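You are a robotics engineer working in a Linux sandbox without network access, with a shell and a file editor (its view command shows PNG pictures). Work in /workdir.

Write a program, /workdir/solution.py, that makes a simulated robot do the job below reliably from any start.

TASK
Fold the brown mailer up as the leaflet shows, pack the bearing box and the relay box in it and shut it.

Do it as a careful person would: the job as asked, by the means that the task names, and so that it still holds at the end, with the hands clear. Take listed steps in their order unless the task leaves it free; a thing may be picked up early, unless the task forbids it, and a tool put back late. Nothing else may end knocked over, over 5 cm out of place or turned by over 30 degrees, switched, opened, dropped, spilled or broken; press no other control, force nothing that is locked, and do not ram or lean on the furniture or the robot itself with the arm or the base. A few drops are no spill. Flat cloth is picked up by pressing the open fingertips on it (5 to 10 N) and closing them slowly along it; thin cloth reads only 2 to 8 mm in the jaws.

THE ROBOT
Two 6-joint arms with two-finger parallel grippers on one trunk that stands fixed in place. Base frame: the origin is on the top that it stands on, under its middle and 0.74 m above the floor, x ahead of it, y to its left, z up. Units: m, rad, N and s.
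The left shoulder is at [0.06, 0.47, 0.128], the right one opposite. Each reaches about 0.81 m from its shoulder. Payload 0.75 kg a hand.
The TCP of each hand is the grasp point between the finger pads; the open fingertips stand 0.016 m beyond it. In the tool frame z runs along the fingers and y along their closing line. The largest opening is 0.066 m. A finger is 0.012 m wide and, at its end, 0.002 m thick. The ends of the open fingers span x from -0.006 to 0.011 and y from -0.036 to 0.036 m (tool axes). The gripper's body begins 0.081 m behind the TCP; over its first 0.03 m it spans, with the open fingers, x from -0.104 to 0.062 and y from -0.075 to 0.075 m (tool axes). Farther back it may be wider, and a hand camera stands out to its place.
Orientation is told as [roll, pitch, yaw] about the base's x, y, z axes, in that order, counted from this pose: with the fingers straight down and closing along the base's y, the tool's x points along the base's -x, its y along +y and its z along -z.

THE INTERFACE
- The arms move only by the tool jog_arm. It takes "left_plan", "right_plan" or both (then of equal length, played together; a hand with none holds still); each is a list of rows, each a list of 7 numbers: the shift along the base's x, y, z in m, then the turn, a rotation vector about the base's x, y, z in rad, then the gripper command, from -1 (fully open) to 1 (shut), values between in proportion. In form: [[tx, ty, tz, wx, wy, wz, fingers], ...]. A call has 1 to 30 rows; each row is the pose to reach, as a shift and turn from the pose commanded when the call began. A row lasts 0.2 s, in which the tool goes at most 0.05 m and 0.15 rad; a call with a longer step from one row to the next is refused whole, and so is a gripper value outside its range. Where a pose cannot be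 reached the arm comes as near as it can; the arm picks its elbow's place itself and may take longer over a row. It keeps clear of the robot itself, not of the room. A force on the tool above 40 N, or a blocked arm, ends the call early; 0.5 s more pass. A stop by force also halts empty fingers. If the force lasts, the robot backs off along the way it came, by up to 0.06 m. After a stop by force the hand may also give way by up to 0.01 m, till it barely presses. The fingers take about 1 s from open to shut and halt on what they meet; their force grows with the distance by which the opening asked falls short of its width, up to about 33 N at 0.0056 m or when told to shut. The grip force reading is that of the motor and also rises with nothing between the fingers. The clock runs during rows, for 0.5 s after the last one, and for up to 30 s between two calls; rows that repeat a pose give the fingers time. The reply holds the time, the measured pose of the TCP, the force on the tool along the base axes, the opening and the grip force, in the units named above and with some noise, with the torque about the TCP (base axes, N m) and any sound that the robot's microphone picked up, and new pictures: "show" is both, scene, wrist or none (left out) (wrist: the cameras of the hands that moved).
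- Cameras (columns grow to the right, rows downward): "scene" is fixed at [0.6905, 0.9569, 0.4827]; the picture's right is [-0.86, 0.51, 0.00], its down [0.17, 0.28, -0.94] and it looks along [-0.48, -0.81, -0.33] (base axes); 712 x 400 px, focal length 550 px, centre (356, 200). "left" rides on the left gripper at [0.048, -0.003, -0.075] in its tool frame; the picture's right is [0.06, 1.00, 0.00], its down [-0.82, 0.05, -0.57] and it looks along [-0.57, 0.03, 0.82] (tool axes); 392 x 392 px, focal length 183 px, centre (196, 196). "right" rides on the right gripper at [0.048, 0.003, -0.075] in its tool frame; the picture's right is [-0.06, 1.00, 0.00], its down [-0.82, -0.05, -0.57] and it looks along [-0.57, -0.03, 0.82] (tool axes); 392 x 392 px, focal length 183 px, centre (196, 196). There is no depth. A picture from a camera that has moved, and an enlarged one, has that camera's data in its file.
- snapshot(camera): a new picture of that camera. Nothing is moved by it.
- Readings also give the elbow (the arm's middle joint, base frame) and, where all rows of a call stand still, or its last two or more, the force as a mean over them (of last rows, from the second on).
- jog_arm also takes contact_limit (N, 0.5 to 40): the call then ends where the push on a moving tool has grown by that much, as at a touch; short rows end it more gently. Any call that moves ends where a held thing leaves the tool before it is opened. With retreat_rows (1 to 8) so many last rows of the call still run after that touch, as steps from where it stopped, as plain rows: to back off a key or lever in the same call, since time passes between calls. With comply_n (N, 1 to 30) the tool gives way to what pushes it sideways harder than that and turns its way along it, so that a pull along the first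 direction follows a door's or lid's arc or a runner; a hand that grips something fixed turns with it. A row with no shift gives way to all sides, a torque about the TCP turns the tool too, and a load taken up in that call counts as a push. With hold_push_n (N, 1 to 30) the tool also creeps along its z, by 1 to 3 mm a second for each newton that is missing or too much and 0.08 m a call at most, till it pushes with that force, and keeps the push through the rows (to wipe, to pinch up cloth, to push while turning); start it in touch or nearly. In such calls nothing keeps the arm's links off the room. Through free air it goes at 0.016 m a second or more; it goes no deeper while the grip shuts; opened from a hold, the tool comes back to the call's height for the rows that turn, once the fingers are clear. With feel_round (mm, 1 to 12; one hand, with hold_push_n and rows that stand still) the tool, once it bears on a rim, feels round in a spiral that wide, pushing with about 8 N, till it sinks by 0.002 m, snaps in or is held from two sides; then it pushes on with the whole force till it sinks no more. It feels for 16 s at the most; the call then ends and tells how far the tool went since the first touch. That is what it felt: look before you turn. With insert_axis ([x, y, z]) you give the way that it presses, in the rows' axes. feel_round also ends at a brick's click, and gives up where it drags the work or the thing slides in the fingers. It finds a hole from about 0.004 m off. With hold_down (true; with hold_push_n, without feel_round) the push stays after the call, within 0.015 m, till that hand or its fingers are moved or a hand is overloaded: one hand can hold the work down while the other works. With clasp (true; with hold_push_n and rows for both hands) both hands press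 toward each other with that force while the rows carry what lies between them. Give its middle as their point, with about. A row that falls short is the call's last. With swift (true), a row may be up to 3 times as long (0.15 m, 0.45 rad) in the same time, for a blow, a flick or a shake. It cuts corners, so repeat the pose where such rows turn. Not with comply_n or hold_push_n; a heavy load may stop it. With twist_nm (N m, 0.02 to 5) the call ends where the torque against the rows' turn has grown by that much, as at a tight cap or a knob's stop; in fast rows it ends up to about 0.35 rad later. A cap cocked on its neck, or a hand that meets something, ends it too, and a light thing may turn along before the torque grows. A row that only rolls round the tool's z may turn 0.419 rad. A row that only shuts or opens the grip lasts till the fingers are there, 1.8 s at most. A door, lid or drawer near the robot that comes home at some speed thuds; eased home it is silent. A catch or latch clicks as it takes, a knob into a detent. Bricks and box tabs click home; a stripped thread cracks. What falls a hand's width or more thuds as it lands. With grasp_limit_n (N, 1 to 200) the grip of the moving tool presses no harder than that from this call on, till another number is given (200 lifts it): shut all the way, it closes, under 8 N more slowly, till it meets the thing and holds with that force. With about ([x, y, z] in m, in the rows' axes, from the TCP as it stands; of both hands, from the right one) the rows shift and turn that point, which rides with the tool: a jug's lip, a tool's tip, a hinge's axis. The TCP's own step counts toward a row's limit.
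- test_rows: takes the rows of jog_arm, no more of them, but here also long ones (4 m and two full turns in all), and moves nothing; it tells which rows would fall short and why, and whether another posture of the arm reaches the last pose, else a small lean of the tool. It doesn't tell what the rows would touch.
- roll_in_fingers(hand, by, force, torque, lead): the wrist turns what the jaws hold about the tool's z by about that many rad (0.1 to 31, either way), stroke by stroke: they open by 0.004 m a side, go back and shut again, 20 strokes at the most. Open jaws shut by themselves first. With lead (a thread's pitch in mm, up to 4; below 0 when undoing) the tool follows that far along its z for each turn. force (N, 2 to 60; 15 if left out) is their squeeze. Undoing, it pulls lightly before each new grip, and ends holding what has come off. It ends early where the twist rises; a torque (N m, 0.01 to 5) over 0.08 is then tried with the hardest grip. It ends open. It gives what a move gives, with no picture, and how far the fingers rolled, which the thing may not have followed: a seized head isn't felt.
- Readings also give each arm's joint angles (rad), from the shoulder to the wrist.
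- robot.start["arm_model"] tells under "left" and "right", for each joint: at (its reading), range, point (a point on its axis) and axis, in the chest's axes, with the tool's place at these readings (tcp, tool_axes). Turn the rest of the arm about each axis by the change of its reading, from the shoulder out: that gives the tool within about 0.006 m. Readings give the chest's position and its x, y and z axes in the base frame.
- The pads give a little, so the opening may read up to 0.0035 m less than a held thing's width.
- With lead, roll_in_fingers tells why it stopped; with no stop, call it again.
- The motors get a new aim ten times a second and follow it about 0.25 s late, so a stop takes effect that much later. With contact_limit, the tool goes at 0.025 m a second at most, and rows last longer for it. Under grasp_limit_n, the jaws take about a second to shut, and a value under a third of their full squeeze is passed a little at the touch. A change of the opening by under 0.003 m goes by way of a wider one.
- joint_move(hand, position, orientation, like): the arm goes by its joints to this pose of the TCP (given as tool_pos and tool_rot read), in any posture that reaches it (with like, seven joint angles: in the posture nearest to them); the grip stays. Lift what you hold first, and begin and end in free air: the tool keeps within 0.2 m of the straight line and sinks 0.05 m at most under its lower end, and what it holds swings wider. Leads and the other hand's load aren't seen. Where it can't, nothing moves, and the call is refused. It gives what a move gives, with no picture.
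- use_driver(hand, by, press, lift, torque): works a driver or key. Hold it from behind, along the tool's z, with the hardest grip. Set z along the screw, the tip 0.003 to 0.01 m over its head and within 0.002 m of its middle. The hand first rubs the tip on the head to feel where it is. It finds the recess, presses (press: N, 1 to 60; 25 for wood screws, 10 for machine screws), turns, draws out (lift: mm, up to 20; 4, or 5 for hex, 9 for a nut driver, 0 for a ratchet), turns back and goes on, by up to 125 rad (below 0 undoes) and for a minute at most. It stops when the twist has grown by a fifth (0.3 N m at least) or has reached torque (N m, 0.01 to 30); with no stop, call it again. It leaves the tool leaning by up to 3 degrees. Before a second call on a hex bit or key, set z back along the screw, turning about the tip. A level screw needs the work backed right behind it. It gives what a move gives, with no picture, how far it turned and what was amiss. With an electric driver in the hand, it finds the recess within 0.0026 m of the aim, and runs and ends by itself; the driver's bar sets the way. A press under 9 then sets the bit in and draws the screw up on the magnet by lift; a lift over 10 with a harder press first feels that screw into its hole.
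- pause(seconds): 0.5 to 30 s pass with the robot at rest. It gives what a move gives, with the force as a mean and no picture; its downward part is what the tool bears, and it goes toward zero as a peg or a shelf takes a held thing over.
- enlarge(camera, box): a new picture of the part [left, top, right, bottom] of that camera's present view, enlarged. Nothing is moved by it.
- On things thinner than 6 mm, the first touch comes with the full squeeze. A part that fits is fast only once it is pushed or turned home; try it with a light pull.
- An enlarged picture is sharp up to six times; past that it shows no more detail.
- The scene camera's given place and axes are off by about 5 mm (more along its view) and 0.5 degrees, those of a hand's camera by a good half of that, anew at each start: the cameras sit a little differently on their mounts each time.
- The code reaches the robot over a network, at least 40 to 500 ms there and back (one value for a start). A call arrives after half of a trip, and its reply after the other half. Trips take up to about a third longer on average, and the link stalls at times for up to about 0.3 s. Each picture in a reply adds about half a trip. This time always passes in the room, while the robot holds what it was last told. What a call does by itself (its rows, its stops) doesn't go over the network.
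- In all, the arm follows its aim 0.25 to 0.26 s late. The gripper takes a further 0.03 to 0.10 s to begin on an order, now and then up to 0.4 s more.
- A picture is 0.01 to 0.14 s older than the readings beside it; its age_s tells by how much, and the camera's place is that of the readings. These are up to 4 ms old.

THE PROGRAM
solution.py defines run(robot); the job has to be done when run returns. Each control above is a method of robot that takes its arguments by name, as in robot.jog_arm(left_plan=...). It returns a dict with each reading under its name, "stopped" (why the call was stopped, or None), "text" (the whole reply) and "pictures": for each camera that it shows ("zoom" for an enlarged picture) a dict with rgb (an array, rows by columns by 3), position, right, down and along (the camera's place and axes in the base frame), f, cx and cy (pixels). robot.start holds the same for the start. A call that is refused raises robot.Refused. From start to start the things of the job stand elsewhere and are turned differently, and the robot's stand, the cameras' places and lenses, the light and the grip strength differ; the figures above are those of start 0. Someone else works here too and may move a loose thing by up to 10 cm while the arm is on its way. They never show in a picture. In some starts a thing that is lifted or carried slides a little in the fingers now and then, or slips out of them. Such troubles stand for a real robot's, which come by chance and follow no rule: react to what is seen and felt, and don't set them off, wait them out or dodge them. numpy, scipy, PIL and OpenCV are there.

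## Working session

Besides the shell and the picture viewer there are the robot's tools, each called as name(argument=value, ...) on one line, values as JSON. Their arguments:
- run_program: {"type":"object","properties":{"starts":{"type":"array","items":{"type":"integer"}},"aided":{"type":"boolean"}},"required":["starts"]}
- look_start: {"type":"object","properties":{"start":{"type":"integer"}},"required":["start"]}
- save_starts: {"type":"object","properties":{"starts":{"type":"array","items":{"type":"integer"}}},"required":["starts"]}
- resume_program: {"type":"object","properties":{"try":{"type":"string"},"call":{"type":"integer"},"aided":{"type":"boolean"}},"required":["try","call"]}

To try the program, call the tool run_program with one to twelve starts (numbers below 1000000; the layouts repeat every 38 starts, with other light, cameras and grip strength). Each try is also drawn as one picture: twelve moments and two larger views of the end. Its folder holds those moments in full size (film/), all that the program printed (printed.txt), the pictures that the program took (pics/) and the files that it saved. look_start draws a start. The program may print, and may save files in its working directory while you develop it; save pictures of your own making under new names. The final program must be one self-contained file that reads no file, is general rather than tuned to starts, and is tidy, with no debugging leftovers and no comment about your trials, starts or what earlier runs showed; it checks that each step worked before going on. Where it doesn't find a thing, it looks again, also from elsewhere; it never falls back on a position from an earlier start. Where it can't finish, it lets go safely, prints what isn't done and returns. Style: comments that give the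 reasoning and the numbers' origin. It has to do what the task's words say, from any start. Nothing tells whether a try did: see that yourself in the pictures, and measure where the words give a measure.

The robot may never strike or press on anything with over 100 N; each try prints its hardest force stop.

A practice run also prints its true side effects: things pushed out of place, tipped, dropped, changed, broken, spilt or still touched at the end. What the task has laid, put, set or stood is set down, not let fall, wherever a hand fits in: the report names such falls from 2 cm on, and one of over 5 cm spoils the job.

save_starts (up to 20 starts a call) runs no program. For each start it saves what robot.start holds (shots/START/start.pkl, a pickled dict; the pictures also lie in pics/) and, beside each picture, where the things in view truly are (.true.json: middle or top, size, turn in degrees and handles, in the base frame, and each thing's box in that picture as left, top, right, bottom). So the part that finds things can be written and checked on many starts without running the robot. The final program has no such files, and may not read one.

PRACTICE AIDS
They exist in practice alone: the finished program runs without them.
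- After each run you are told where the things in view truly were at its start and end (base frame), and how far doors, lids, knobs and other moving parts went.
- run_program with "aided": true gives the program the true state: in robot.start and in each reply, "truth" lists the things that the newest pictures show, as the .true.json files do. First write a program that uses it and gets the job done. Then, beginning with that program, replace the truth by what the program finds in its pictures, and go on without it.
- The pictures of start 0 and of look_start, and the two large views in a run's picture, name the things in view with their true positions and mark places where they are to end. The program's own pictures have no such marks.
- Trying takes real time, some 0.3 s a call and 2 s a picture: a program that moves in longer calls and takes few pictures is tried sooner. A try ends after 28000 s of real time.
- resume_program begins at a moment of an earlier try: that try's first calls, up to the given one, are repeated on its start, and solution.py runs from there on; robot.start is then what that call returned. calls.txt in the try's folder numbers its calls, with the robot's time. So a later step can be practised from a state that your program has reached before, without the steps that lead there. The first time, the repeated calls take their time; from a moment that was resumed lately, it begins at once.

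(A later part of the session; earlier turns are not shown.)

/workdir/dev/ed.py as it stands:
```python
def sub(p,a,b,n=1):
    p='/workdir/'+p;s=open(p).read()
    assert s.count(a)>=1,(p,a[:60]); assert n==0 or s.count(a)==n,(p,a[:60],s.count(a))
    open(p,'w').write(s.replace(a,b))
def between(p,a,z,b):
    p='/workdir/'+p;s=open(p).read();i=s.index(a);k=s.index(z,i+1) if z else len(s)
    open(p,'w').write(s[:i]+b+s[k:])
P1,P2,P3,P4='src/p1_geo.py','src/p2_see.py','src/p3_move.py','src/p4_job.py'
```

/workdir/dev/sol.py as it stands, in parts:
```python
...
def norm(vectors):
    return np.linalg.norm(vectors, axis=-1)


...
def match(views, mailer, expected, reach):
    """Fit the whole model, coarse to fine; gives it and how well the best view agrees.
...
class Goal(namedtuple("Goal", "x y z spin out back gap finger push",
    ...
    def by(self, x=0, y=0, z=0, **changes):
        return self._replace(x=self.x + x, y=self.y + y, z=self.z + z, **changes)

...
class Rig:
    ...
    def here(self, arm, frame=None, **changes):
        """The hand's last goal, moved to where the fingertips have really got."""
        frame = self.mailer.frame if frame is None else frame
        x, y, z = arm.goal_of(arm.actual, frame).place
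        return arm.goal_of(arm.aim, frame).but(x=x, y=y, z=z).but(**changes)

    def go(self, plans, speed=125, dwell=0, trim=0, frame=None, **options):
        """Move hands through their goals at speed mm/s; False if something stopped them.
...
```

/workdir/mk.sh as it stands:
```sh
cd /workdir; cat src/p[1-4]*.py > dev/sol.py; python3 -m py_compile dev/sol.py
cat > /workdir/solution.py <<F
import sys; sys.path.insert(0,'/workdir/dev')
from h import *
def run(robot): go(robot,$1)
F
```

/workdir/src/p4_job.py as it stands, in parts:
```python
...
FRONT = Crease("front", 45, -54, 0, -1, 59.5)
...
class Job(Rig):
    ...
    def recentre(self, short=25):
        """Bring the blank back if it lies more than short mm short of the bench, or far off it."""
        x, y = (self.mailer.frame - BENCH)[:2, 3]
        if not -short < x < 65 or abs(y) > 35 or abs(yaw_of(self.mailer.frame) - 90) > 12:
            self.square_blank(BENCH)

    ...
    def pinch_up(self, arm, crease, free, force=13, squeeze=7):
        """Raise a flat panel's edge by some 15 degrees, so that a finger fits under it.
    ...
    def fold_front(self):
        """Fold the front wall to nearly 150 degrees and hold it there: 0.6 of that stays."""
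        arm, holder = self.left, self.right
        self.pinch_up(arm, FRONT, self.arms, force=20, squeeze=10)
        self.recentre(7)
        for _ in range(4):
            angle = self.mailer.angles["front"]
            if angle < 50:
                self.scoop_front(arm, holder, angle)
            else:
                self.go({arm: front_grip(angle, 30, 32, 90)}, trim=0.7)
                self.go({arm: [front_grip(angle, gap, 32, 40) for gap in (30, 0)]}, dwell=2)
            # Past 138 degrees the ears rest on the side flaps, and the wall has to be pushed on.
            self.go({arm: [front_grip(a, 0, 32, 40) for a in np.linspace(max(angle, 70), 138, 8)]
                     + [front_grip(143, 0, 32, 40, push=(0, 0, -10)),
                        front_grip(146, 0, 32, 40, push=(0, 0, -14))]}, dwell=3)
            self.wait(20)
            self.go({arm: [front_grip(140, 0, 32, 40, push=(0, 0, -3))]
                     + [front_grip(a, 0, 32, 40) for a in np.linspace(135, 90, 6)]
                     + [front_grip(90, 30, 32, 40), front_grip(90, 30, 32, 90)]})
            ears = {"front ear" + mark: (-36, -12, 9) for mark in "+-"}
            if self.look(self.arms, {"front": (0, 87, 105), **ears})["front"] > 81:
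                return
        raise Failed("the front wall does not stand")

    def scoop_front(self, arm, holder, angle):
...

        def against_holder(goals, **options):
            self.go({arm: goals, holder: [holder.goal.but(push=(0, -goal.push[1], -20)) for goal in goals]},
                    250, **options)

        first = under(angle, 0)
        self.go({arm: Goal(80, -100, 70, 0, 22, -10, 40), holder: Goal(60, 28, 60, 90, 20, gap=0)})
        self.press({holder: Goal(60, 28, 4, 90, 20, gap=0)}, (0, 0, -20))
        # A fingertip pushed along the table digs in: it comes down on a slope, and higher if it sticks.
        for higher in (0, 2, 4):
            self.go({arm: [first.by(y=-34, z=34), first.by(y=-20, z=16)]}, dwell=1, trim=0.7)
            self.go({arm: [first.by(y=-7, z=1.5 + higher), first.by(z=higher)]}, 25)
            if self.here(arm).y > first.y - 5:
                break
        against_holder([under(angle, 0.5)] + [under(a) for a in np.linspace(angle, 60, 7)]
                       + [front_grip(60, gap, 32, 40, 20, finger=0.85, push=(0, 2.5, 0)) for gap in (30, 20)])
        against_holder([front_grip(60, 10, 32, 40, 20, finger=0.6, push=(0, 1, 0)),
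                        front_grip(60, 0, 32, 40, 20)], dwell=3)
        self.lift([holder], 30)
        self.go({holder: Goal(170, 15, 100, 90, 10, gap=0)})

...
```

run_program(starts=[7604,7610,92,3824,7618,7622], aided=true)

```text
start 7604: the program ran to its end; ended at 169 s after 95 calls; force stops 0; side effects: none; picture: runs/116_start7604/film.png
truly, at the start (base frame, m): brown mailer middle [0.229, -0.033, 0.002], turned 63.0 degrees; bearing box middle [0.037, -0.208, 0.008], turned 58.0 degrees; brown mailer inside top [0.225, -0.032, 0.003], turned 63.0 degrees; relay box middle [0.181, 0.291, 0.009], turned -88.0 degrees; brown mailer right inner wall middle [0.314, 0.134, 0.002], turned to 0.0 degrees (shut 90.0, open 0.0); brown mailer right wall top middle [0.299, 0.106, 0.002], turned to 0.0 degrees (shut 90.0, open 0.0); brown mailer right outer wall middle [0.285, 0.076, 0.002], turned to -0.0 degrees (shut 90.0, open 0.0); brown mailer right front ear middle [0.354, 0.031, 0.002], turned to -0.0 degrees (shut 90.0, open 0.0); brown mailer right back ear middle [0.207, 0.105, 0.002], turned to 0.0 degrees (shut 90.0, open 0.0); brown mailer front wall middle [0.303, -0.071, 0.002], turned to 0.0 degrees (shut 90.0, open 0.0); brown mailer left front ear middle [0.251, -0.172, 0.002], turned to -0.0 degrees (shut 90.0, open 0.0); brown mailer left outer wall middle [0.173, -0.143, 0.002], turned to -0.0 degrees (shut 90.0, open 0.0); brown mailer right lid wing middle [0.128, 0.134, 0.002], turned to 0.0 degrees (shut 90.0, open 0.0); brown mailer back wall middle [0.154, 0.004, 0.002], turned to -0.0 degrees (shut 90.0, open 0.0); brown mailer left wall top middle [0.159, -0.172, 0.002], turned to 0.0 degrees (shut 90.0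, open 0.0); brown mailer left inner wall middle [0.144, -0.201, 0.002], turned to 0.0 degrees (shut 90.0, open 0.0)
truly, at the end (base frame, m): brown mailer middle [0.233, -0.002, 0.002], turned 89.0 degrees; bearing box middle [0.037, -0.208, 0.008], turned 58.0 degrees; brown mailer inside top [0.229, -0.002, 0.003], turned 89.0 degrees; relay box middle [0.181, 0.291, 0.009], turned -88.0 degrees; brown mailer right wall top middle [0.236, 0.154, 0.002], turned to 0.4 degrees (shut 90.0, open 0.0); brown mailer right inner wall middle [0.237, 0.186, 0.002], turned to -0.1 degrees (shut 90.0, open 0.0); brown mailer left front ear middle [0.291, -0.116, 0.03], turned to -14.7 degrees (shut 90.0, open 0.0); brown mailer right front ear middle [0.296, 0.11, 0.03], turned to -14.7 degrees (shut 90.0, open 0.0); brown mailer left wall top middle [0.229, -0.158, 0.002], turned to 0.7 degrees (shut 90.0, open 0.0); brown mailer right outer wall middle [0.235, 0.121, 0.002], turned to 0.2 degrees (shut 90.0, open 0.0); brown mailer left inner wall middle [0.229, -0.19, 0.002], turned to -0.0 degrees (shut 90.0, open 0.0); brown mailer left outer wall middle [0.23, -0.125, 0.002], turned to 0.3 degrees (shut 90.0, open 0.0); brown mailer right back ear middle [0.153, 0.113, 0.002], turned to 0.3 degrees (shut 90.0, open 0.0); brown mailer left back ear middle [0.148, -0.114, 0.002], turned to 0.3 degrees (shut 90.0, open 0.0); brown mailer front wall middle [0.287, -0.003, 0.031], turned to 89.1 degrees (shut 90.0, open 0.0); brown mailer right lid wing middle [0.069, 0.105, 0.002], turned to 0.3 degrees (shut 90.0, open 0.0)
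truly, parts that move: brown mailer right inner wall turns from 90 (shut) to 0 (open) degrees: 0 at the start, -0.1 to 0 on the way, -0.1 at the end; brown mailer right wall top turns from 90 (shut) to 0 (open) degrees: 0 at the start, 0 to 0.5 on the way, 0.4 at the end; brown mailer right outer wall turns from 90 (shut) to 0 (open) degrees: -0 at the start, -0.1 to 0.8 on the way, 0.2 at the end; brown mailer right front ear turns from 90 (shut) to 0 (open) degrees: -0 at the start, -30.4 to -0 on the way, -14.7 at the end; brown mailer right back ear turns from 90 (shut) to 0 (open) degrees: 0 at the start, 0 to 0.3 on the way, 0.3 at the end; brown mailer front wall turns from 90 (shut) to 0 (open) degrees: 0 at the start, 0 to 149 on the way, 89.1 at the end; brown mailer left front ear turns from 90 (shut) to 0 (open) degrees: -0 at the start, -30.4 to 0.1 on the way, -14.7 at the end; brown mailer left outer wall turns from 90 (shut) to 0 (open) degrees: -0 at the start, -0.1 to 0.3 on the way, 0.3 at the end

start 7610: the program ran to its end; ended at 195 s after 99 calls; force stops 0; side effects: none; picture: runs/116_start7610/film.png
truly, at the start (base frame, m): brown mailer middle [0.227, -0.049, 0.002], turned 66.0 degrees; bearing box middle [0.149, -0.353, 0.008], turned -23.0 degrees; brown mailer inside top [0.224, -0.048, 0.003], turned 66.0 degrees; relay box middle [0.131, 0.211, 0.009], turned 179.0 degrees; brown mailer right front ear middle [0.349, 0.021, 0.002], turned to -0.0 degrees (shut 90.0, open 0.0); brown mailer right outer wall middle [0.277, 0.063, 0.002], turned to -0.0 degrees (shut 90.0, open 0.0); brown mailer right wall top middle [0.291, 0.093, 0.002], turned to 0.0 degrees (shut 90.0, open 0.0); brown mailer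 right inner wall middle [0.304, 0.123, 0.002], turned to 0.0 degrees (shut 90.0, open 0.0); brown mailer front wall middle [0.304, -0.083, 0.002], turned to 0.0 degrees (shut 90.0, open 0.0); brown mailer right back ear middle [0.198, 0.088, 0.002], turned to 0.0 degrees (shut 90.0, open 0.0); brown mailer back wall middle [0.151, -0.015, 0.002], turned to -0.0 degrees (shut 90.0, open 0.0); brown mailer left front ear middle [0.256, -0.186, 0.002], turned to -0.0 degrees (shut 90.0, open 0.0); brown mailer left outer wall middle [0.178, -0.162, 0.002], turned to -0.0 degrees (shut 90.0, open 0.0); brown mailer left wall top middle [0.164, -0.192, 0.002], turned to 0.0 degrees (shut 90.0, open 0.0); brown mailer left inner wall middle [0.151, -0.221, 0.002], turned to 0.0 degrees (shut 90.0, open 0.0); brown mailer right lid wing middle [0.118, 0.113, 0.002], turned to 0.0 degrees (shut 90.0, open 0.0)
truly, at the end (base frame, m): brown mailer middle [0.234, 0.003, 0.002], turned 87.0 degrees; bearing box middle [0.149, -0.353, 0.008], turned -23.0 degrees; brown mailer inside top [0.23, 0.003, 0.003], turned 87.0 degrees; relay box middle [0.133, 0.281, 0.009], turned 178.0 degrees; brown mailer right wall top middle [0.242, 0.158, 0.002], turned to 0.4 degrees (shut 90.0, open 0.0); brown mailer right inner wall middle [0.243, 0.191, 0.002], turned to -0.0 degrees (shut 90.0, open 0.0); brown mailer left front ear middle [0.288, -0.113, 0.03], turned to -13.4 degrees (shut 90.0, open 0.0); brown mailer left wall top middle [0.226, -0.153, 0.002], turned to 0.8 degrees (shut 90.0, open 0.0); brown mailer right outer wall middle [0.24, 0.126, 0.002], turned to 0.0 degrees (shut 90.0, open 0.0); brown mailer left inner wall middle [0.224, -0.185, 0.002], turned to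 -0.0 degrees (shut 90.0, open 0.0); brown mailer right front ear middle [0.299, 0.113, 0.03], turned to -13.4 degrees (shut 90.0, open 0.0); brown mailer left outer wall middle [0.228, -0.12, 0.002], turned to 0.2 degrees (shut 90.0, open 0.0); brown mailer right back ear middle [0.158, 0.12, 0.002], turned to 0.2 degrees (shut 90.0, open 0.0); brown mailer left back ear middle [0.146, -0.107, 0.002], turned to 1.2 degrees (shut 90.0, open 0.0); brown mailer right lid wing middle [0.073, 0.115, 0.002], turned to 0.2 degrees (shut 90.0, open 0.0); brown mailer front wall middle [0.288, 0.0, 0.031], turned to 88.8 degrees (shut 90.0, open 0.0)
truly, parts that move: brown mailer right front ear turns from 90 (shut) to 0 (open) degrees: -0 at the start, -27.8 to 0.1 on the way, -13.4 at the end; brown mailer right outer wall turns from 90 (shut) to 0 (open) degrees: -0 at the start, -0.1 to 0.8 on the way, 0 at the end; brown mailer right wall top turns from 90 (shut) to 0 (open) degrees: 0 at the start, 0 to 0.5 on the way, 0.4 at the end; brown mailer right inner wall turns from 90 (shut) to 0 (open) degrees: 0 at the start, 0 to 0 on the way, -0 at the end; brown mailer front wall turns from 90 (shut) to 0 (open) degrees: 0 at the start, 0 to 148.5 on the way, 88.8 at the end; brown mailer right back ear turns from 90 (shut) to 0 (open) degrees: 0 at the start, 0 to 0.2 on the way, 0.2 at the end; brown mailer back wall turns from 90 (shut) to 0 (open) degrees: -0 at the start, -0 to 0.2 on the way, 0.2 at the end; brown mailer left front ear turns from 90 (shut) to 0 (open) degrees: -0 at the start, -27.8 to 0.1 on the way, -13.4 at the end

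start 92: the program ran to its end; ended at 160 s after 91 calls; force stops 0; side effects: none; picture: runs/116_start92/film.png
truly, at the start (base frame, m): brown mailer middle [0.236, -0.043, 0.002], turned 66.0 degrees; bearing box middle [0.094, -0.321, 0.008], turned -148.0 degrees; brown mailer inside top [0.233, -0.041, 0.003], turned 66.0 degrees; relay box middle [0.011, 0.209, 0.009], turned -40.0 degrees; brown mailer right front ear middle [0.358, 0.027, 0.002], turned to -0.0 degrees (shut 90.0, open 0.0); brown mailer right outer wall middle [0.287, 0.069, 0.002], turned to -0.0 degrees (shut 90.0, open 0.0); brown mailer right wall top middle [0.301, 0.099, 0.002], turned to 0.0 degrees (shut 90.0, open 0.0); brown mailer right inner wall middle [0.314, 0.128, 0.002], turned to 0.0 degrees (shut 90.0, open 0.0); brown mailer front wall middle [0.312, -0.077, 0.002], turned to 0.0 degrees (shut 90.0, open 0.0); brown mailer right back ear middle [0.209, 0.095, 0.002], turned to 0.0 degrees (shut 90.0, open 0.0); brown mailer back wall middle [0.16, -0.008, 0.002], turned to -0.0 degrees (shut 90.0, open 0.0); brown mailer left front ear middle [0.264, -0.18, 0.002], turned to -0.0 degrees (shut 90.0, open 0.0); brown mailer right lid wing middle [0.128, 0.12, 0.002], turned to 0.0 degrees (shut 90.0, open 0.0); brown mailer left outer wall middle [0.185, -0.155, 0.002], turned to -0.0 degrees (shut 90.0, open 0.0); brown mailer lid middle [0.086, 0.026, 0.002], turned to -0.0 degrees (shut 90.0, open 0.0); brown mailer left back ear middle [0.115, -0.112, 0.002], turned to 0.0 degrees (shut 90.0, open 0.0)
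truly, at the end (base frame, m): brown mailer middle [0.245, 0.001, 0.002], turned 86.0 degrees; bearing box middle [0.094, -0.321, 0.008], turned -148.0 degrees; brown mailer inside top [0.241, 0.001, 0.003], turned 86.0 degrees; relay box middle [0.011, 0.209, 0.009], turned -40.0 degrees; brown mailer right wall top middle [0.255, 0.156, 0.002], turned to 0.3 degrees (shut 90.0, open 0.0); brown mailer right inner wall middle [0.257, 0.188, 0.002], turned to -0.1 degrees (shut 90.0, open 0.0); brown mailer left wall top middle [0.235, -0.155, 0.002], turned to 0.8 degrees (shut 90.0, open 0.0); brown mailer right outer wall middle [0.252, 0.123, 0.002], turned to 0.0 degrees (shut 90.0, open 0.0); brown mailer left inner wall middle [0.233, -0.187, 0.002], turned to -0.0 degrees (shut 90.0, open 0.0); brown mailer left front ear middle [0.299, -0.116, 0.03], turned to -17.1 degrees (shut 90.0, open 0.0); brown mailer right front ear middle [0.313, 0.109, 0.03], turned to -17.1 degrees (shut 90.0, open 0.0); brown mailer left outer wall middle [0.237, -0.122, 0.002], turned to 0.0 degrees (shut 90.0, open 0.0); brown mailer right back ear middle [0.17, 0.119, 0.002], turned to 0.2 degrees (shut 90.0, open 0.0); brown mailer left back ear middle [0.155, -0.108, 0.002], turned to 0.4 degrees (shut 90.0, open 0.0); brown mailer right lid wing middle [0.086, 0.115, 0.002], turned to 0.2 degrees (shut 90.0, open 0.0); brown mailer front wall middle [0.299, -0.003, 0.031], turned to 89.6 degrees (shut 90.0, open 0.0)
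truly, parts that move: brown mailer right front ear turns from 90 (shut) to 0 (open) degrees: -0 at the start, -34.5 to -0 on the way, -17.1 at the end; brown mailer right outer wall turns from 90 (shut) to 0 (open) degrees: -0 at the start, -0.1 to 0.6 on the way, 0 at the end; brown mailer right wall top turns from 90 (shut) to 0 (open) degrees: 0 at the start, 0 to 0.4 on the way, 0.3 at the end; brown mailer right inner wall turns from 90 (shut) to 0 (open) degrees: 0 at the start, -0.1 to 0 on the way, -0.1 at the end; brown mailer front wall turns from 90 (shut) to 0 (open) degrees: 0 at the start, 0 to 150 on the way, 89.6 at the end; brown mailer right back ear turns from 90 (shut) to 0 (open) degrees: 0 at the start, 0 to 0.2 on the way, 0.2 at the end; brown mailer back wall turns from 90 (shut) to 0 (open) degrees: -0 at the start, -0 to 0.1 on the way, -0 at the end; brown mailer left front ear turns from 90 (shut) to 0 (open) degrees: -0 at the start, -34.5 to 0.1 on the way, -17.1 at the end

start 3824: the program ran to its end; ended at 223 s after 112 calls; force stops 0; side effects: none; picture: runs/116_start3824/film.png
truly, at the start (base frame, m): brown mailer middle [0.215, 0.056, 0.002], turned 81.0 degrees; bearing box middle [0.029, -0.282, 0.008], turned -16.0 degrees; brown mailer inside top [0.211, 0.057, 0.003], turned 81.0 degrees; relay box middle [0.172, 0.332, 0.009], turned 53.0 degrees; brown mailer left front ear middle [0.278, -0.069, 0.002], turned to -0.0 degrees (shut 90.0, open 0.0); brown mailer front wall middle [0.297, 0.043, 0.002], turned to 0.0 degrees (shut 90.0, open 0.0); brown mailer right inner wall middle [0.245, 0.242, 0.002], turned to 0.0 degrees (shut 90.0, open 0.0); brown mailer right wall top middle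 [0.24, 0.21, 0.002], turned to 0.0 degrees (shut 90.0, open 0.0); brown mailer right front ear middle [0.314, 0.156, 0.002], turned to -0.0 degrees (shut 90.0, open 0.0); brown mailer left outer wall middle [0.196, -0.065, 0.002], turned to -0.0 degrees (shut 90.0, open 0.0); brown mailer right outer wall middle [0.235, 0.178, 0.002], turned to -0.0 degrees (shut 90.0, open 0.0); brown mailer left wall top middle [0.191, -0.098, 0.002], turned to 0.0 degrees (shut 90.0, open 0.0); brown mailer left inner wall middle [0.186, -0.129, 0.002], turned to 0.0 degrees (shut 90.0, open 0.0); brown mailer right back ear middle [0.152, 0.181, 0.002], turned to 0.0 degrees (shut 90.0, open 0.0); brown mailer left back ear middle [0.116, -0.043, 0.002], turned to 0.0 degrees (shut 90.0, open 0.0); brown mailer back wall middle [0.133, 0.07, 0.002], turned to -0.0 degrees (shut 90.0, open 0.0)
truly, at the end (base frame, m): brown mailer middle [0.222, -0.005, 0.002], turned 88.0 degrees; bearing box middle [0.029, -0.282, 0.008], turned -16.0 degrees; brown mailer inside top [0.218, -0.005, 0.003], turned 88.0 degrees; relay box middle [0.172, 0.332, 0.009], turned 53.0 degrees; brown mailer left front ear middle [0.279, -0.12, 0.03], turned to -15.6 degrees (shut 90.0, open 0.0); brown mailer right wall top middle [0.228, 0.151, 0.002], turned to 0.8 degrees (shut 90.0, open 0.0); brown mailer right inner wall middle [0.229, 0.183, 0.002], turned to -0.0 degrees (shut 90.0, open 0.0); brown mailer right front ear middle [0.287, 0.106, 0.03], turned to -15.6 degrees (shut 90.0, open 0.0); brown mailer left wall top middle [0.216, -0.161, 0.002], turned to 0.3 degrees (shut 90.0, open 0.0); brown mailer right outer wall middle [0.227, 0.118, 0.002], turned to 0.0 degrees (shut 90.0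, open 0.0); brown mailer left inner wall middle [0.215, -0.193, 0.002], turned to -0.0 degrees (shut 90.0, open 0.0); brown mailer left outer wall middle [0.218, -0.128, 0.002], turned to 0.2 degrees (shut 90.0, open 0.0); brown mailer right back ear middle [0.144, 0.112, 0.002], turned to 0.2 degrees (shut 90.0, open 0.0); brown mailer left back ear middle [0.136, -0.116, 0.002], turned to 0.5 degrees (shut 90.0, open 0.0); brown mailer front wall middle [0.276, -0.007, 0.031], turned to 89.3 degrees (shut 90.0, open 0.0); brown mailer right lid wing middle [0.06, 0.105, 0.002], turned to 0.1 degrees (shut 90.0, open 0.0)
truly, parts that move: brown mailer left front ear turns from 90 (shut) to 0 (open) degrees: -0 at the start, -31.8 to 0.1 on the way, -15.6 at the end; brown mailer front wall turns from 90 (shut) to 0 (open) degrees: 0 at the start, 0 to 149.4 on the way, 89.3 at the end; brown mailer right inner wall turns from 90 (shut) to 0 (open) degrees: 0 at the start, 0 to 0 on the way, -0 at the end; brown mailer right wall top turns from 90 (shut) to 0 (open) degrees: 0 at the start, 0 to 1.1 on the way, 0.8 at the end; brown mailer right front ear turns from 90 (shut) to 0 (open) degrees: -0 at the start, -31.8 to 0.1 on the way, -15.6 at the end; brown mailer left outer wall turns from 90 (shut) to 0 (open) degrees: -0 at the start, -0 to 0.2 on the way, 0.2 at the end; brown mailer right outer wall turns from 90 (shut) to 0 (open) degrees: -0 at the start, -0.1 to 0.6 on the way, 0 at the end; brown mailer left wall top turns from 90 (shut) to 0 (open) degrees: 0 at the start, 0 to 0.4 on the way, 0.3 at the end

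start 7618: the program ran to its end; ended at 206 s after 103 calls; force stops 0; side effects: none; picture: runs/116_start7618/film.png
truly, at the start (base frame, m): brown mailer middle [0.132, 0.017, 0.002], turned 103.0 degrees; bearing box middle [0.0, -0.206, 0.008], turned -62.0 degrees; brown mailer inside top [0.128, 0.016, 0.003], turned 103.0 degrees; relay box middle [0.006, 0.328, 0.009], turned -145.0 degrees; brown mailer left front ear middle [0.237, -0.075, 0.002], turned to -0.0 degrees (shut 90.0, open 0.0); brown mailer front wall middle [0.213, 0.036, 0.002], turned to 0.0 degrees (shut 90.0, open 0.0); brown mailer left outer wall middle [0.159, -0.103, 0.002], turned to -0.0 degrees (shut 90.0, open 0.0); brown mailer left wall top middle [0.167, -0.135, 0.002], turned to 0.0 degrees (shut 90.0, open 0.0); brown mailer left inner wall middle [0.174, -0.166, 0.002], turned to 0.0 degrees (shut 90.0, open 0.0); brown mailer right front ear middle [0.186, 0.146, 0.002], turned to -0.0 degrees (shut 90.0, open 0.0); brown mailer left back ear middle [0.077, -0.112, 0.002], turned to 0.0 degrees (shut 90.0, open 0.0); brown mailer right outer wall middle [0.104, 0.137, 0.002], turned to -0.0 degrees (shut 90.0, open 0.0); brown mailer back wall middle [0.05, -0.002, 0.002], turned to -0.0 degrees (shut 90.0, open 0.0); brown mailer right inner wall middle [0.089, 0.2, 0.002], turned to 0.0 degrees (shut 90.0, open 0.0); brown mailer right wall top middle [0.097, 0.169, 0.002], turned to 0.0 degrees (shut 90.0, open 0.0); brown mailer right back ear middle [0.026, 0.109, 0.002], turned to 0.0 degrees (shut 90.0, open 0.0)
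truly, at the end (base frame, m): brown mailer middle [0.22, -0.002, 0.002], turned 91.0 degrees; bearing box middle [0.0, -0.206, 0.008], turned -62.0 degrees; brown mailer inside top [0.216, -0.002, 0.003], turned 91.0 degrees; relay box middle [0.006, 0.328, 0.009], turned -145.0 degrees; brown mailer right front ear middle [0.278, 0.112, 0.03], turned to -13.4 degrees (shut 90.0, open 0.0); brown mailer left front ear middle [0.281, -0.114, 0.03], turned to -13.4 degrees (shut 90.0, open 0.0); brown mailer right wall top middle [0.218, 0.154, 0.002], turned to 0.8 degrees (shut 90.0, open 0.0); brown mailer right inner wall middle [0.218, 0.186, 0.002], turned to -0.0 degrees (shut 90.0, open 0.0); brown mailer right outer wall middle [0.218, 0.121, 0.002], turned to 0.0 degrees (shut 90.0, open 0.0); brown mailer left wall top middle [0.221, -0.158, 0.002], turned to 0.8 degrees (shut 90.0, open 0.0); brown mailer left inner wall middle [0.222, -0.19, 0.002], turned to -0.0 degrees (shut 90.0, open 0.0); brown mailer left outer wall middle [0.221, -0.125, 0.002], turned to 0.1 degrees (shut 90.0, open 0.0); brown mailer right back ear middle [0.136, 0.111, 0.002], turned to 0.3 degrees (shut 90.0, open 0.0); brown mailer left back ear middle [0.139, -0.116, 0.002], turned to 1.2 degrees (shut 90.0, open 0.0); brown mailer front wall middle [0.274, -0.001, 0.031], turned to 88.8 degrees (shut 90.0, open 0.0); brown mailer right lid wing middle [0.053, 0.1, 0.002], turned to 0.2 degrees (shut 90.0, open 0.0)
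truly, parts that move: brown mailer left front ear turns from 90 (shut) to 0 (open) degrees: -0 at the start, -27.8 to -0 on the way, -13.4 at the end; brown mailer front wall turns from 90 (shut) to 0 (open) degrees: 0 at the start, 0 to 148.4 on the way, 88.8 at the end; brown mailer left outer wall turns from 90 (shut) to 0 (open) degrees: -0 at the start, -0.1 to 0.1 on the way, 0.1 at the end; brown mailer left wall top turns from 90 (shut) to 0 (open) degrees: 0 at the start, 0 to 0.9 on the way, 0.8 at the end; brown mailer left inner wall turns from 90 (shut) to 0 (open) degrees: 0 at the start, 0 to 0 on the way, -0 at the end; brown mailer right front ear turns from 90 (shut) to 0 (open) degrees: -0 at the start, -27.8 to 0.1 on the way, -13.4 at the end; brown mailer left back ear turns from 90 (shut) to 0 (open) degrees: 0 at the start, 0 to 1.3 on the way, 1.2 at the end; brown mailer right outer wall turns from 90 (shut) to 0 (open) degrees: -0 at the start, -0.1 to 0.6 on the way, 0 at the end

start 7622: the program ran to its end; ended at 260 s after 156 calls; force stops 1, the hardest at 40 N; side effects: none; picture: runs/116_start7622/film.png
truly, at the start (base frame, m): brown mailer middle [0.297, 0.073, 0.002], turned 86.0 degrees; bearing box middle [0.1, -0.18, 0.008], turned 107.0 degrees; brown mailer inside top [0.293, 0.073, 0.003], turned 86.0 degrees; relay box middle [0.008, 0.225, 0.009], turned 177.0 degrees; brown mailer left front ear middle [0.37, -0.047, 0.002], turned to -0.0 degrees (shut 90.0, open 0.0); brown mailer left wall top middle [0.285, -0.083, 0.002], turned to 0.0 degrees (shut 90.0, open 0.0); brown mailer left outer wall middle [0.287, -0.05, 0.002], turned to -0.0 degrees (shut 90.0, open 0.0); brown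 mailer left inner wall middle [0.282, -0.115, 0.002], turned to 0.0 degrees (shut 90.0, open 0.0); brown mailer left back ear middle [0.206, -0.034, 0.002], turned to 0.0 degrees (shut 90.0, open 0.0); brown mailer front wall middle [0.379, 0.066, 0.002], turned to 0.0 degrees (shut 90.0, open 0.0); brown mailer back wall middle [0.213, 0.079, 0.002], turned to -0.0 degrees (shut 90.0, open 0.0); brown mailer right inner wall middle [0.311, 0.26, 0.002], turned to 0.0 degrees (shut 90.0, open 0.0); brown mailer left lid wing middle [0.123, -0.018, 0.002], turned to 0.0 degrees (shut 90.0, open 0.0); brown mailer right wall top middle [0.308, 0.228, 0.002], turned to 0.0 degrees (shut 90.0, open 0.0); brown mailer right front ear middle [0.387, 0.18, 0.002], turned to -0.0 degrees (shut 90.0, open 0.0); brown mailer right outer wall middle [0.306, 0.195, 0.002], turned to -0.0 degrees (shut 90.0, open 0.0)
truly, at the end (base frame, m): brown mailer middle [0.215, -0.006, 0.002], turned 90.0 degrees; bearing box middle [0.101, -0.252, 0.008], turned 107.0 degrees; brown mailer inside top [0.211, -0.006, 0.003], turned 90.0 degrees; relay box middle [0.008, 0.225, 0.009], turned 177.0 degrees; brown mailer left front ear middle [0.275, -0.119, 0.03], turned to -16.1 degrees (shut 90.0, open 0.0); brown mailer right front ear middle [0.276, 0.106, 0.03], turned to -16.1 degrees (shut 90.0, open 0.0); brown mailer right wall top middle [0.215, 0.15, 0.002], turned to 0.4 degrees (shut 90.0, open 0.0); brown mailer right inner wall middle [0.215, 0.182, 0.002], turned to -0.1 degrees (shut 90.0, open 0.0); brown mailer right outer wall middle [0.215, 0.117, 0.002], turned to 0.2 degrees (shut 90.0, open 0.0); brown mailer left wall top middle [0.214, -0.162, 0.002], turned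 to 0.5 degrees (shut 90.0, open 0.0); brown mailer left inner wall middle [0.214, -0.194, 0.002], turned to -0.0 degrees (shut 90.0, open 0.0); brown mailer left outer wall middle [0.214, -0.129, 0.002], turned to 0.1 degrees (shut 90.0, open 0.0); brown mailer right back ear middle [0.133, 0.108, 0.002], turned to 0.4 degrees (shut 90.0, open 0.0); brown mailer left back ear middle [0.132, -0.119, 0.002], turned to 0.1 degrees (shut 90.0, open 0.0); brown mailer front wall middle [0.269, -0.006, 0.031], turned to 89.4 degrees (shut 90.0, open 0.0); brown mailer right lid wing middle [0.049, 0.098, 0.002], turned to 0.2 degrees (shut 90.0, open 0.0)
truly, parts that move: brown mailer left front ear turns from 90 (shut) to 0 (open) degrees: -0 at the start, -33 to 0.1 on the way, -16.1 at the end; brown mailer left wall top turns from 90 (shut) to 0 (open) degrees: 0 at the start, 0 to 0.6 on the way, 0.5 at the end; brown mailer left outer wall turns from 90 (shut) to 0 (open) degrees: -0 at the start, -0.1 to 0.2 on the way, 0.1 at the end; brown mailer left inner wall turns from 90 (shut) to 0 (open) degrees: 0 at the start, 0 to 0 on the way, -0 at the end; brown mailer left back ear turns from 90 (shut) to 0 (open) degrees: 0 at the start, 0 to 0.1 on the way, 0.1 at the end; brown mailer front wall turns from 90 (shut) to 0 (open) degrees: 0 at the start, 0 to 149.6 on the way, 89.4 at the end; brown mailer back wall turns from 90 (shut) to 0 (open) degrees: -0 at the start, -0 to 0.4 on the way, 0.1 at the end; brown mailer right inner wall turns from 90 (shut) to 0 (open) degrees: 0 at the start, -0.1 to 0 on the way, -0.1 at the end
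```

```bash
cd /workdir && cat src/p[1-4]*.py > solution.py; for f in runs/116_*; do echo $f; cat $f/out.txt | cut -c1-200; grep -a -B1 -A0 "scoop_front" $f/log.txt | grep -a " +\[\|^look" | sed "s/fold_front:[0-9]*.//" | cut -c1-150; done
```

```text
runs/116_start3824
cal [2.1 1. ] 0.3 [-29   0   7  37  15 -76] [-3.8 -2.   0.6] [ 21   0   5 -53 -27  32] [-1.  -1.9 -2.5]
ok0@24 ok1@60 ok2@111 DONE t=223
look 93 q0.55 0s M(223 1 89) front=10 err(-1.4 -0.0 0.6) 
94 scoop_front:1240 +[  81 -101   71] e[ 1 -1  1] F[ 8  8 -1] w40 -[60 28 60] e[0 0 0] F[8 3 1] w0 | 
98 scoop_front:1244 +[  31 -131   28] e[-1  1  5] F[-8 -9  0] w36 | 
99 scoop_front:1245 +[  33 -116    3] e[ 1 -4 -4] F[-14 -15  -2] w37 | 
100 scoop_front:1248/against_holder:1236 +[ 35 -74  34] e[ 3  0 -2] F[9 5 0] w21 -[62 28  3] e[0 0 0] F[-5  2 26] w0 | front=57
101 scoop_front:1250/against_holder:1236 +[ 35 -75  34] e[ 3 -1 -2] F[11  8  2] w2 -[62 28  4] e[0 0 0] F[-6 -2 26] w0 | 
runs/116_start7604
cal [-1.  -0.9] -0.3 [ 14 -14   4 -11 -22 -54] [0.3 0.  0.9] [-17  -7   1  30  33 -14] [-0.9  0.3 -0.1]
ok0@24 ok1@61 ok2@94 DONE t=169
look 72 q0.59 0s M(232 3 89) front=11 err(0.7 1.3 -0.1) 
73 scoop_front:1240 +[  79 -101   74] e[-1 -1  4] F[3 5 1] w40 -[60 27 61] e[ 0 -1  1] F[9 3 1] w0 | 
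77 scoop_front:1244 +[  30 -129   30] e[-2  1  7] F[-5 -6  0] w36 | 
78 scoop_front:1245 +[  33 -118    8] e[ 1 -7  1] F[-12 -15   0] w36 | 
79 scoop_front:1244 +[  33 -131   20] e[ 1  0 -3] F[-12 -14  -2] w36 | 
80 scoop_front:1245 +[  34 -116    8] e[ 2 -6 -1] F[-12 -16  -2] w36 | 
81 scoop_front:1244 +[  30 -131   22] e[-2  0 -1] F[-10 -12  -1] w36 | 
82 scoop_front:1245 +[  34 -114    8] e[ 2 -3 -3] F[-13 -16  -4] w36 | 
83 scoop_front:1248/against_holder:1236 +[ 38 -77  37] e[ 6 -3  1] F[13  8  0] w20 -[61 30  3] e[0 1 0] F[-5  0 25] w0 | front=55 dM(-0 3 1) t0
84 scoop_front:1250/against_holder:1236 +[ 37 -76  38] e[ 5 -2  2] F[13 11  4] w2 -[61 30  3] e[0 1 0] F[-11  -5  25] w0 | front=57
runs/116_start7610
cal [ 4.1 -4.3] -0.2 [-12  -8   0  58 -26 -32] [ 0.2 -1.1  5.3] [ -1  -4   8 -32  -4   5] [ 2.   0.9 -9. ]
ok0@24 ok1@57 ok2@98 DONE t=195
look 80 q0.56 0s M(235 -0 88) front=20 err(-0.1 0.9 -0.4) 
81 scoop_front:1240 +[ 79 -97  74] e[-1  3  4] F[8 9 0] w40 -[60 31 60] e[0 3 0] F[11  4  1] w0 | 
85 scoop_front:1244 +[  28 -121   33] e[-4  3  8] F[-6 -7  1] w36 | 
86 scoop_front:1245 +[  34 -108    5] e[ 2 -3 -4] F[-13 -16  -3] w36 | 
87 scoop_front:1248/against_holder:1236 +[ 37 -70  31] e[ 5  4 -5] F[10  8 -4] w21 -[63 28  3] e[0 0 0] F[-6  3 22] w0 | front=54 dM(1 4 1) t0
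88 scoop_front:1250/against_holder:1236 +[ 35 -72  34] e[ 3  2 -2] F[13 15  2] w2 -[64 28  3] e[1 0 0] F[-7 -1 22] w0 | front=57 dM(-1 -2 -1) t0
runs/116_start7618
cal [-7.9 -0.5] -0.0 [  8  -1  11 -27  27 -25] [-0.5 -0.8 -2.9] [  8 -11  14 -10  14  23] [ 0.5 -1.8  1.9]
ok0@24 ok1@60 ok2@102 DONE t=206
look 84 q0.55 0s M(210 -0 91)  err(-0.9 -0.6 -0.2) 
85 scoop_front:1240 +[  81 -101   71] e[ 1 -1  1] F[ 7  8 -1] w40 -[58 29 61] e[-2  1  1] F[10  3  0] w0 | 
89 scoop_front:1244 +[  32 -128   36] e[ 0  1 11] F[-2 -2  3] w36 | 
90 scoop_front:1245 +[  32 -109    3] e[ 0  0 -6] F[-7 -9 -2] w36 | 
91 scoop_front:1248/against_holder:1236 +[ 36 -73  28] e[ 4  1 -9] F[12  6 -1] w21 -[61 28  3] e[0 0 0] F[ 1  3 28] w0 | front=52
92 scoop_front:1250/against_holder:1236 +[ 36 -71  30] e[ 4  3 -6] F[11  9  2] w2 -[61 28  3] e[0 0 0] F[ 3  0 27] w0 | front=57
runs/116_start7622
cal [-4.2  2.5] -0.6 [ 17  -6  10 -51   2 -60] [-1.5  2.4  3.9] [-11 -13  11  37  12  76] [0.1 0.5 5.4]
ok0@24 ok1@67   !! 71 fold_front:1200/pinch_up:1186 ['stopped in row 2 (left hand): the force on the tool passed its limit at 40 N (the readings']
ok2@155 DONE t=260
look 137 q0.58 0s M(212 -0 90)  err(0.4 -0.1 -0.1) 
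138 scoop_front:1240 +[  79 -100   72] e[-1  0  2] F[7 8 0] w40 -[60 29 61] e[0 1 1] F[10  2  1] w0 | 
142 scoop_front:1244 +[  29 -128   33] e[-3  1  8] F[-4 -4  3] w36 | 
143 scoop_front:1245 +[  34 -112    4] e[ 2 -4 -5] F[-11 -13  -4] w36 | 
144 scoop_front:1248/against_holder:1236 +[ 37 -74  31] e[ 5  0 -5] F[11  7 -1] w21 -[63 28  4] e[1 1 0] F[-6  3 24] w0 | front=53 dM(-1 2 1) t0
145 scoop_front:1250/against_holder:1236 +[ 36 -72  33] e[ 4  2 -3] F[11  9  4] w2 -[63 28  4] e[1 1 0] F[-6 -2 25] w0 | front=58
runs/116_start92
cal [ 1.4 -1.8] 0.7 [-27  -5   3  47  39  22] [ 2.2 -0.8 -0.4] [ 13  -1  16 -14 -48 -43] [ 0.3  1.4 -2.3]
ok0@24 ok1@50 ok2@90 DONE t=160
look 72 q0.53 0s M(242 0 88) front=15 err(-0.9 1.8 0.7) 
73 scoop_front:1240 +[  81 -101   71] e[ 1 -1  1] F[10 10 -2] w40 -[58 28 60] e[-2  0  0] F[10  5  1] w0 | 
77 scoop_front:1244 +[  32 -128   28] e[0 0 3] F[-13 -14   0] w36 | 
78 scoop_front:1245 +[  32 -108    4] e[ 0  0 -5] F[-16 -18  -5] w36 | 
79 scoop_front:1248/against_holder:1236 +[ 34 -73  38] e[2 1 1] F[3 0 2] w21 -[62 28  3] e[0 1 0] F[-9  1 26] w0 | front=56 dM(1 3 2) t0
80 scoop_front:1250/against_holder:1236 +[ 34 -73  38] e[2 1 2] F[7 7 4] w2 -[62 28  3] e[0 0 0] F[-10  -3  26] w0 | 
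```

```bash
cd /workdir && sed -n '/== 2/,$p' runs/116_start7622/log.txt | grep -a "pinch_up:11[89][0-9] \|^look" | grep -av "1190\|1191" | cut -c1-130 | head -24; python3 - <<'E'
import re,glob,collections,numpy as np
mx=collections.defaultdict(list)
for f in glob.glob('/workdir/runs/0[789]*/log.txt')+glob.glob('/workdir/runs/1*/log.txt'):
    for l in open(f,errors='ignore'):
        m=re.match(r'\d+ (\S+) ',l)
        if not m: continue
        for F in re.findall(r'F\[([-\d ]+)\]',l):
            mx[re.sub(r':\d+','',m[1])].append(np.linalg.norm([int(v) for v in F.split()]))
for k,v in sorted(mx.items(),key=lambda kv:-max(kv[1]))[:14]: print(k,len(v),np.sort(v)[-4:].round())
E
```

```text
71 fold_front:1200/pinch_up:1186 +[ 43 -51   4] e[-2 -1  0] F[-7 -5  3] w63 |  !!
72 fold_front:1200/pinch_up:1188 +[ 46 -47   0] e[ 1  4 -4] F[-12  -5   5] w44 |  dM(1 7 1) t0
look 78 q0.59 0s M(292 3 89) front=0 err(0.4 -0.5 -0.2) 
82 fold_front:1200/pinch_up:1186 +[ 42 -49   4] e[-3 -1  0] F[-11 -11  16] w65 | 
83 fold_front:1200/pinch_up:1188 +[ 44 -41   0] e[-1  8 -4] F[-4  0 14] w44 |  dM(1 2 1) t0
look 89 q0.59 0s M(291 3 89) front=0 err(0.5 0.0 0.2) 
95 fold_front:1200/pinch_up:1186 +[ 45 -52   4] e[0 0 0] F[ -9 -10  16] w62 | 
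96 fold_front:1200/pinch_up:1188 +[ 47 -45   0] e[ 2  6 -4] F[-7 -2 14] w44 | front=2
look 102 q0.59 0s M(290 4 90) front=2 err(0.3 0.0 -0.3) 
106 fold_front:1200/pinch_up:1186 +[ 44 -48   4] e[-1  0  0] F[-3 -6 19] w66 | 
107 fold_front:1200/pinch_up:1188 +[ 46 -50   3] e[ 1 -2 -1] F[-9 -6 17] w56 | front=43 dM(1 3 1) t0
look 113 q0.59 0s M(284 5 91) front=15 err(-0.2 0.4 -0.3) 
look 117 q0.59 0s M(284 5 91)  err(-0.0 0.6 -0.3) 
look 128 q0.57 0s M(217 2 91)  err(0.5 -0.6 -0.2) 
look 137 q0.58 0s M(212 -0 90)  err(0.4 -0.1 -0.1) 
look 154 q0.54 1s M(210 -4 90) front=87 fear+=-16 fear-=-17 err(-0.0 0.6 -0.4) 
tuck 125 [21. 22. 22. 37.]
roll_side/lock_tabs 296 [33. 33. 35. 37.]
press_shut/press 6 [12. 19. 21. 35.]
raise_back/lift_by_ear 88 [27. 30. 30. 34.]
right_side/roll_side 113 [18. 26. 30. 34.]
press 168 [32. 32. 32. 33.]
fold_ears/pinch_up 510 [32. 32. 33. 33.]
pinch_up/press 760 [32. 32. 33. 33.]
square_tray/press 85 [31. 31. 31. 33.]
square_blank/drag 194 [28. 28. 30. 33.]
raise_back 530 [27. 28. 28. 32.]
fold_ears/press 254 [30. 30. 31. 31.]
fold_front/pinch_up 231 [28. 29. 29. 31.]
scoop_front/against_holder 196 [28. 29. 29. 31.]
```

```bash
cd /workdir && python3 - <<'E'
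import sys; sys.path.insert(0,'dev')
from ed import *
sub(P4,"""        # A fingertip pushed along the table digs in: it comes down on a slope, and higher if it sticks.
        for higher in (0, 2, 4):
            self.go({arm: [first.by(y=-34, z=34), first.by(y=-20, z=16)]}, dwell=1, trim=0.7)
            self.go({arm: [first.by(y=-7, z=1.5 + higher), first.by(z=higher)]}, 25)
            if self.here(arm).y > first.y - 5:
                break
""","""        # The joints' friction makes the hand dip as it moves inward, and a fingertip pushed along the
        # table digs in. So the stroke is measured in free air first, and made higher if it sticks.
        for higher in (0, 2, 4):
            self.go({arm: [first.by(y=-30, z=30), first.by(y=-30, z=14)]})
            self.go({arm: first.by(y=-14, z=14)}, 30, trim=0.9)
            self.go({arm: [first.by(y=-18, z=8), first.by(y=-18, z=higher), first.by(z=higher)]}, 30)
            if self.here(arm).y > first.y - 5:
                break
""")
sub(P4,"""        self.pinch_up(arm, FRONT, self.arms, force=20, squeeze=10)
""","""        self.recentre(np.inf)       # far out, the arm is too soft for the pinch
        self.pinch_up(arm, FRONT, self.arms, force=20, squeeze=10)
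""")
E
sh mk.sh 'last=2'
```

```text
(no output)
```

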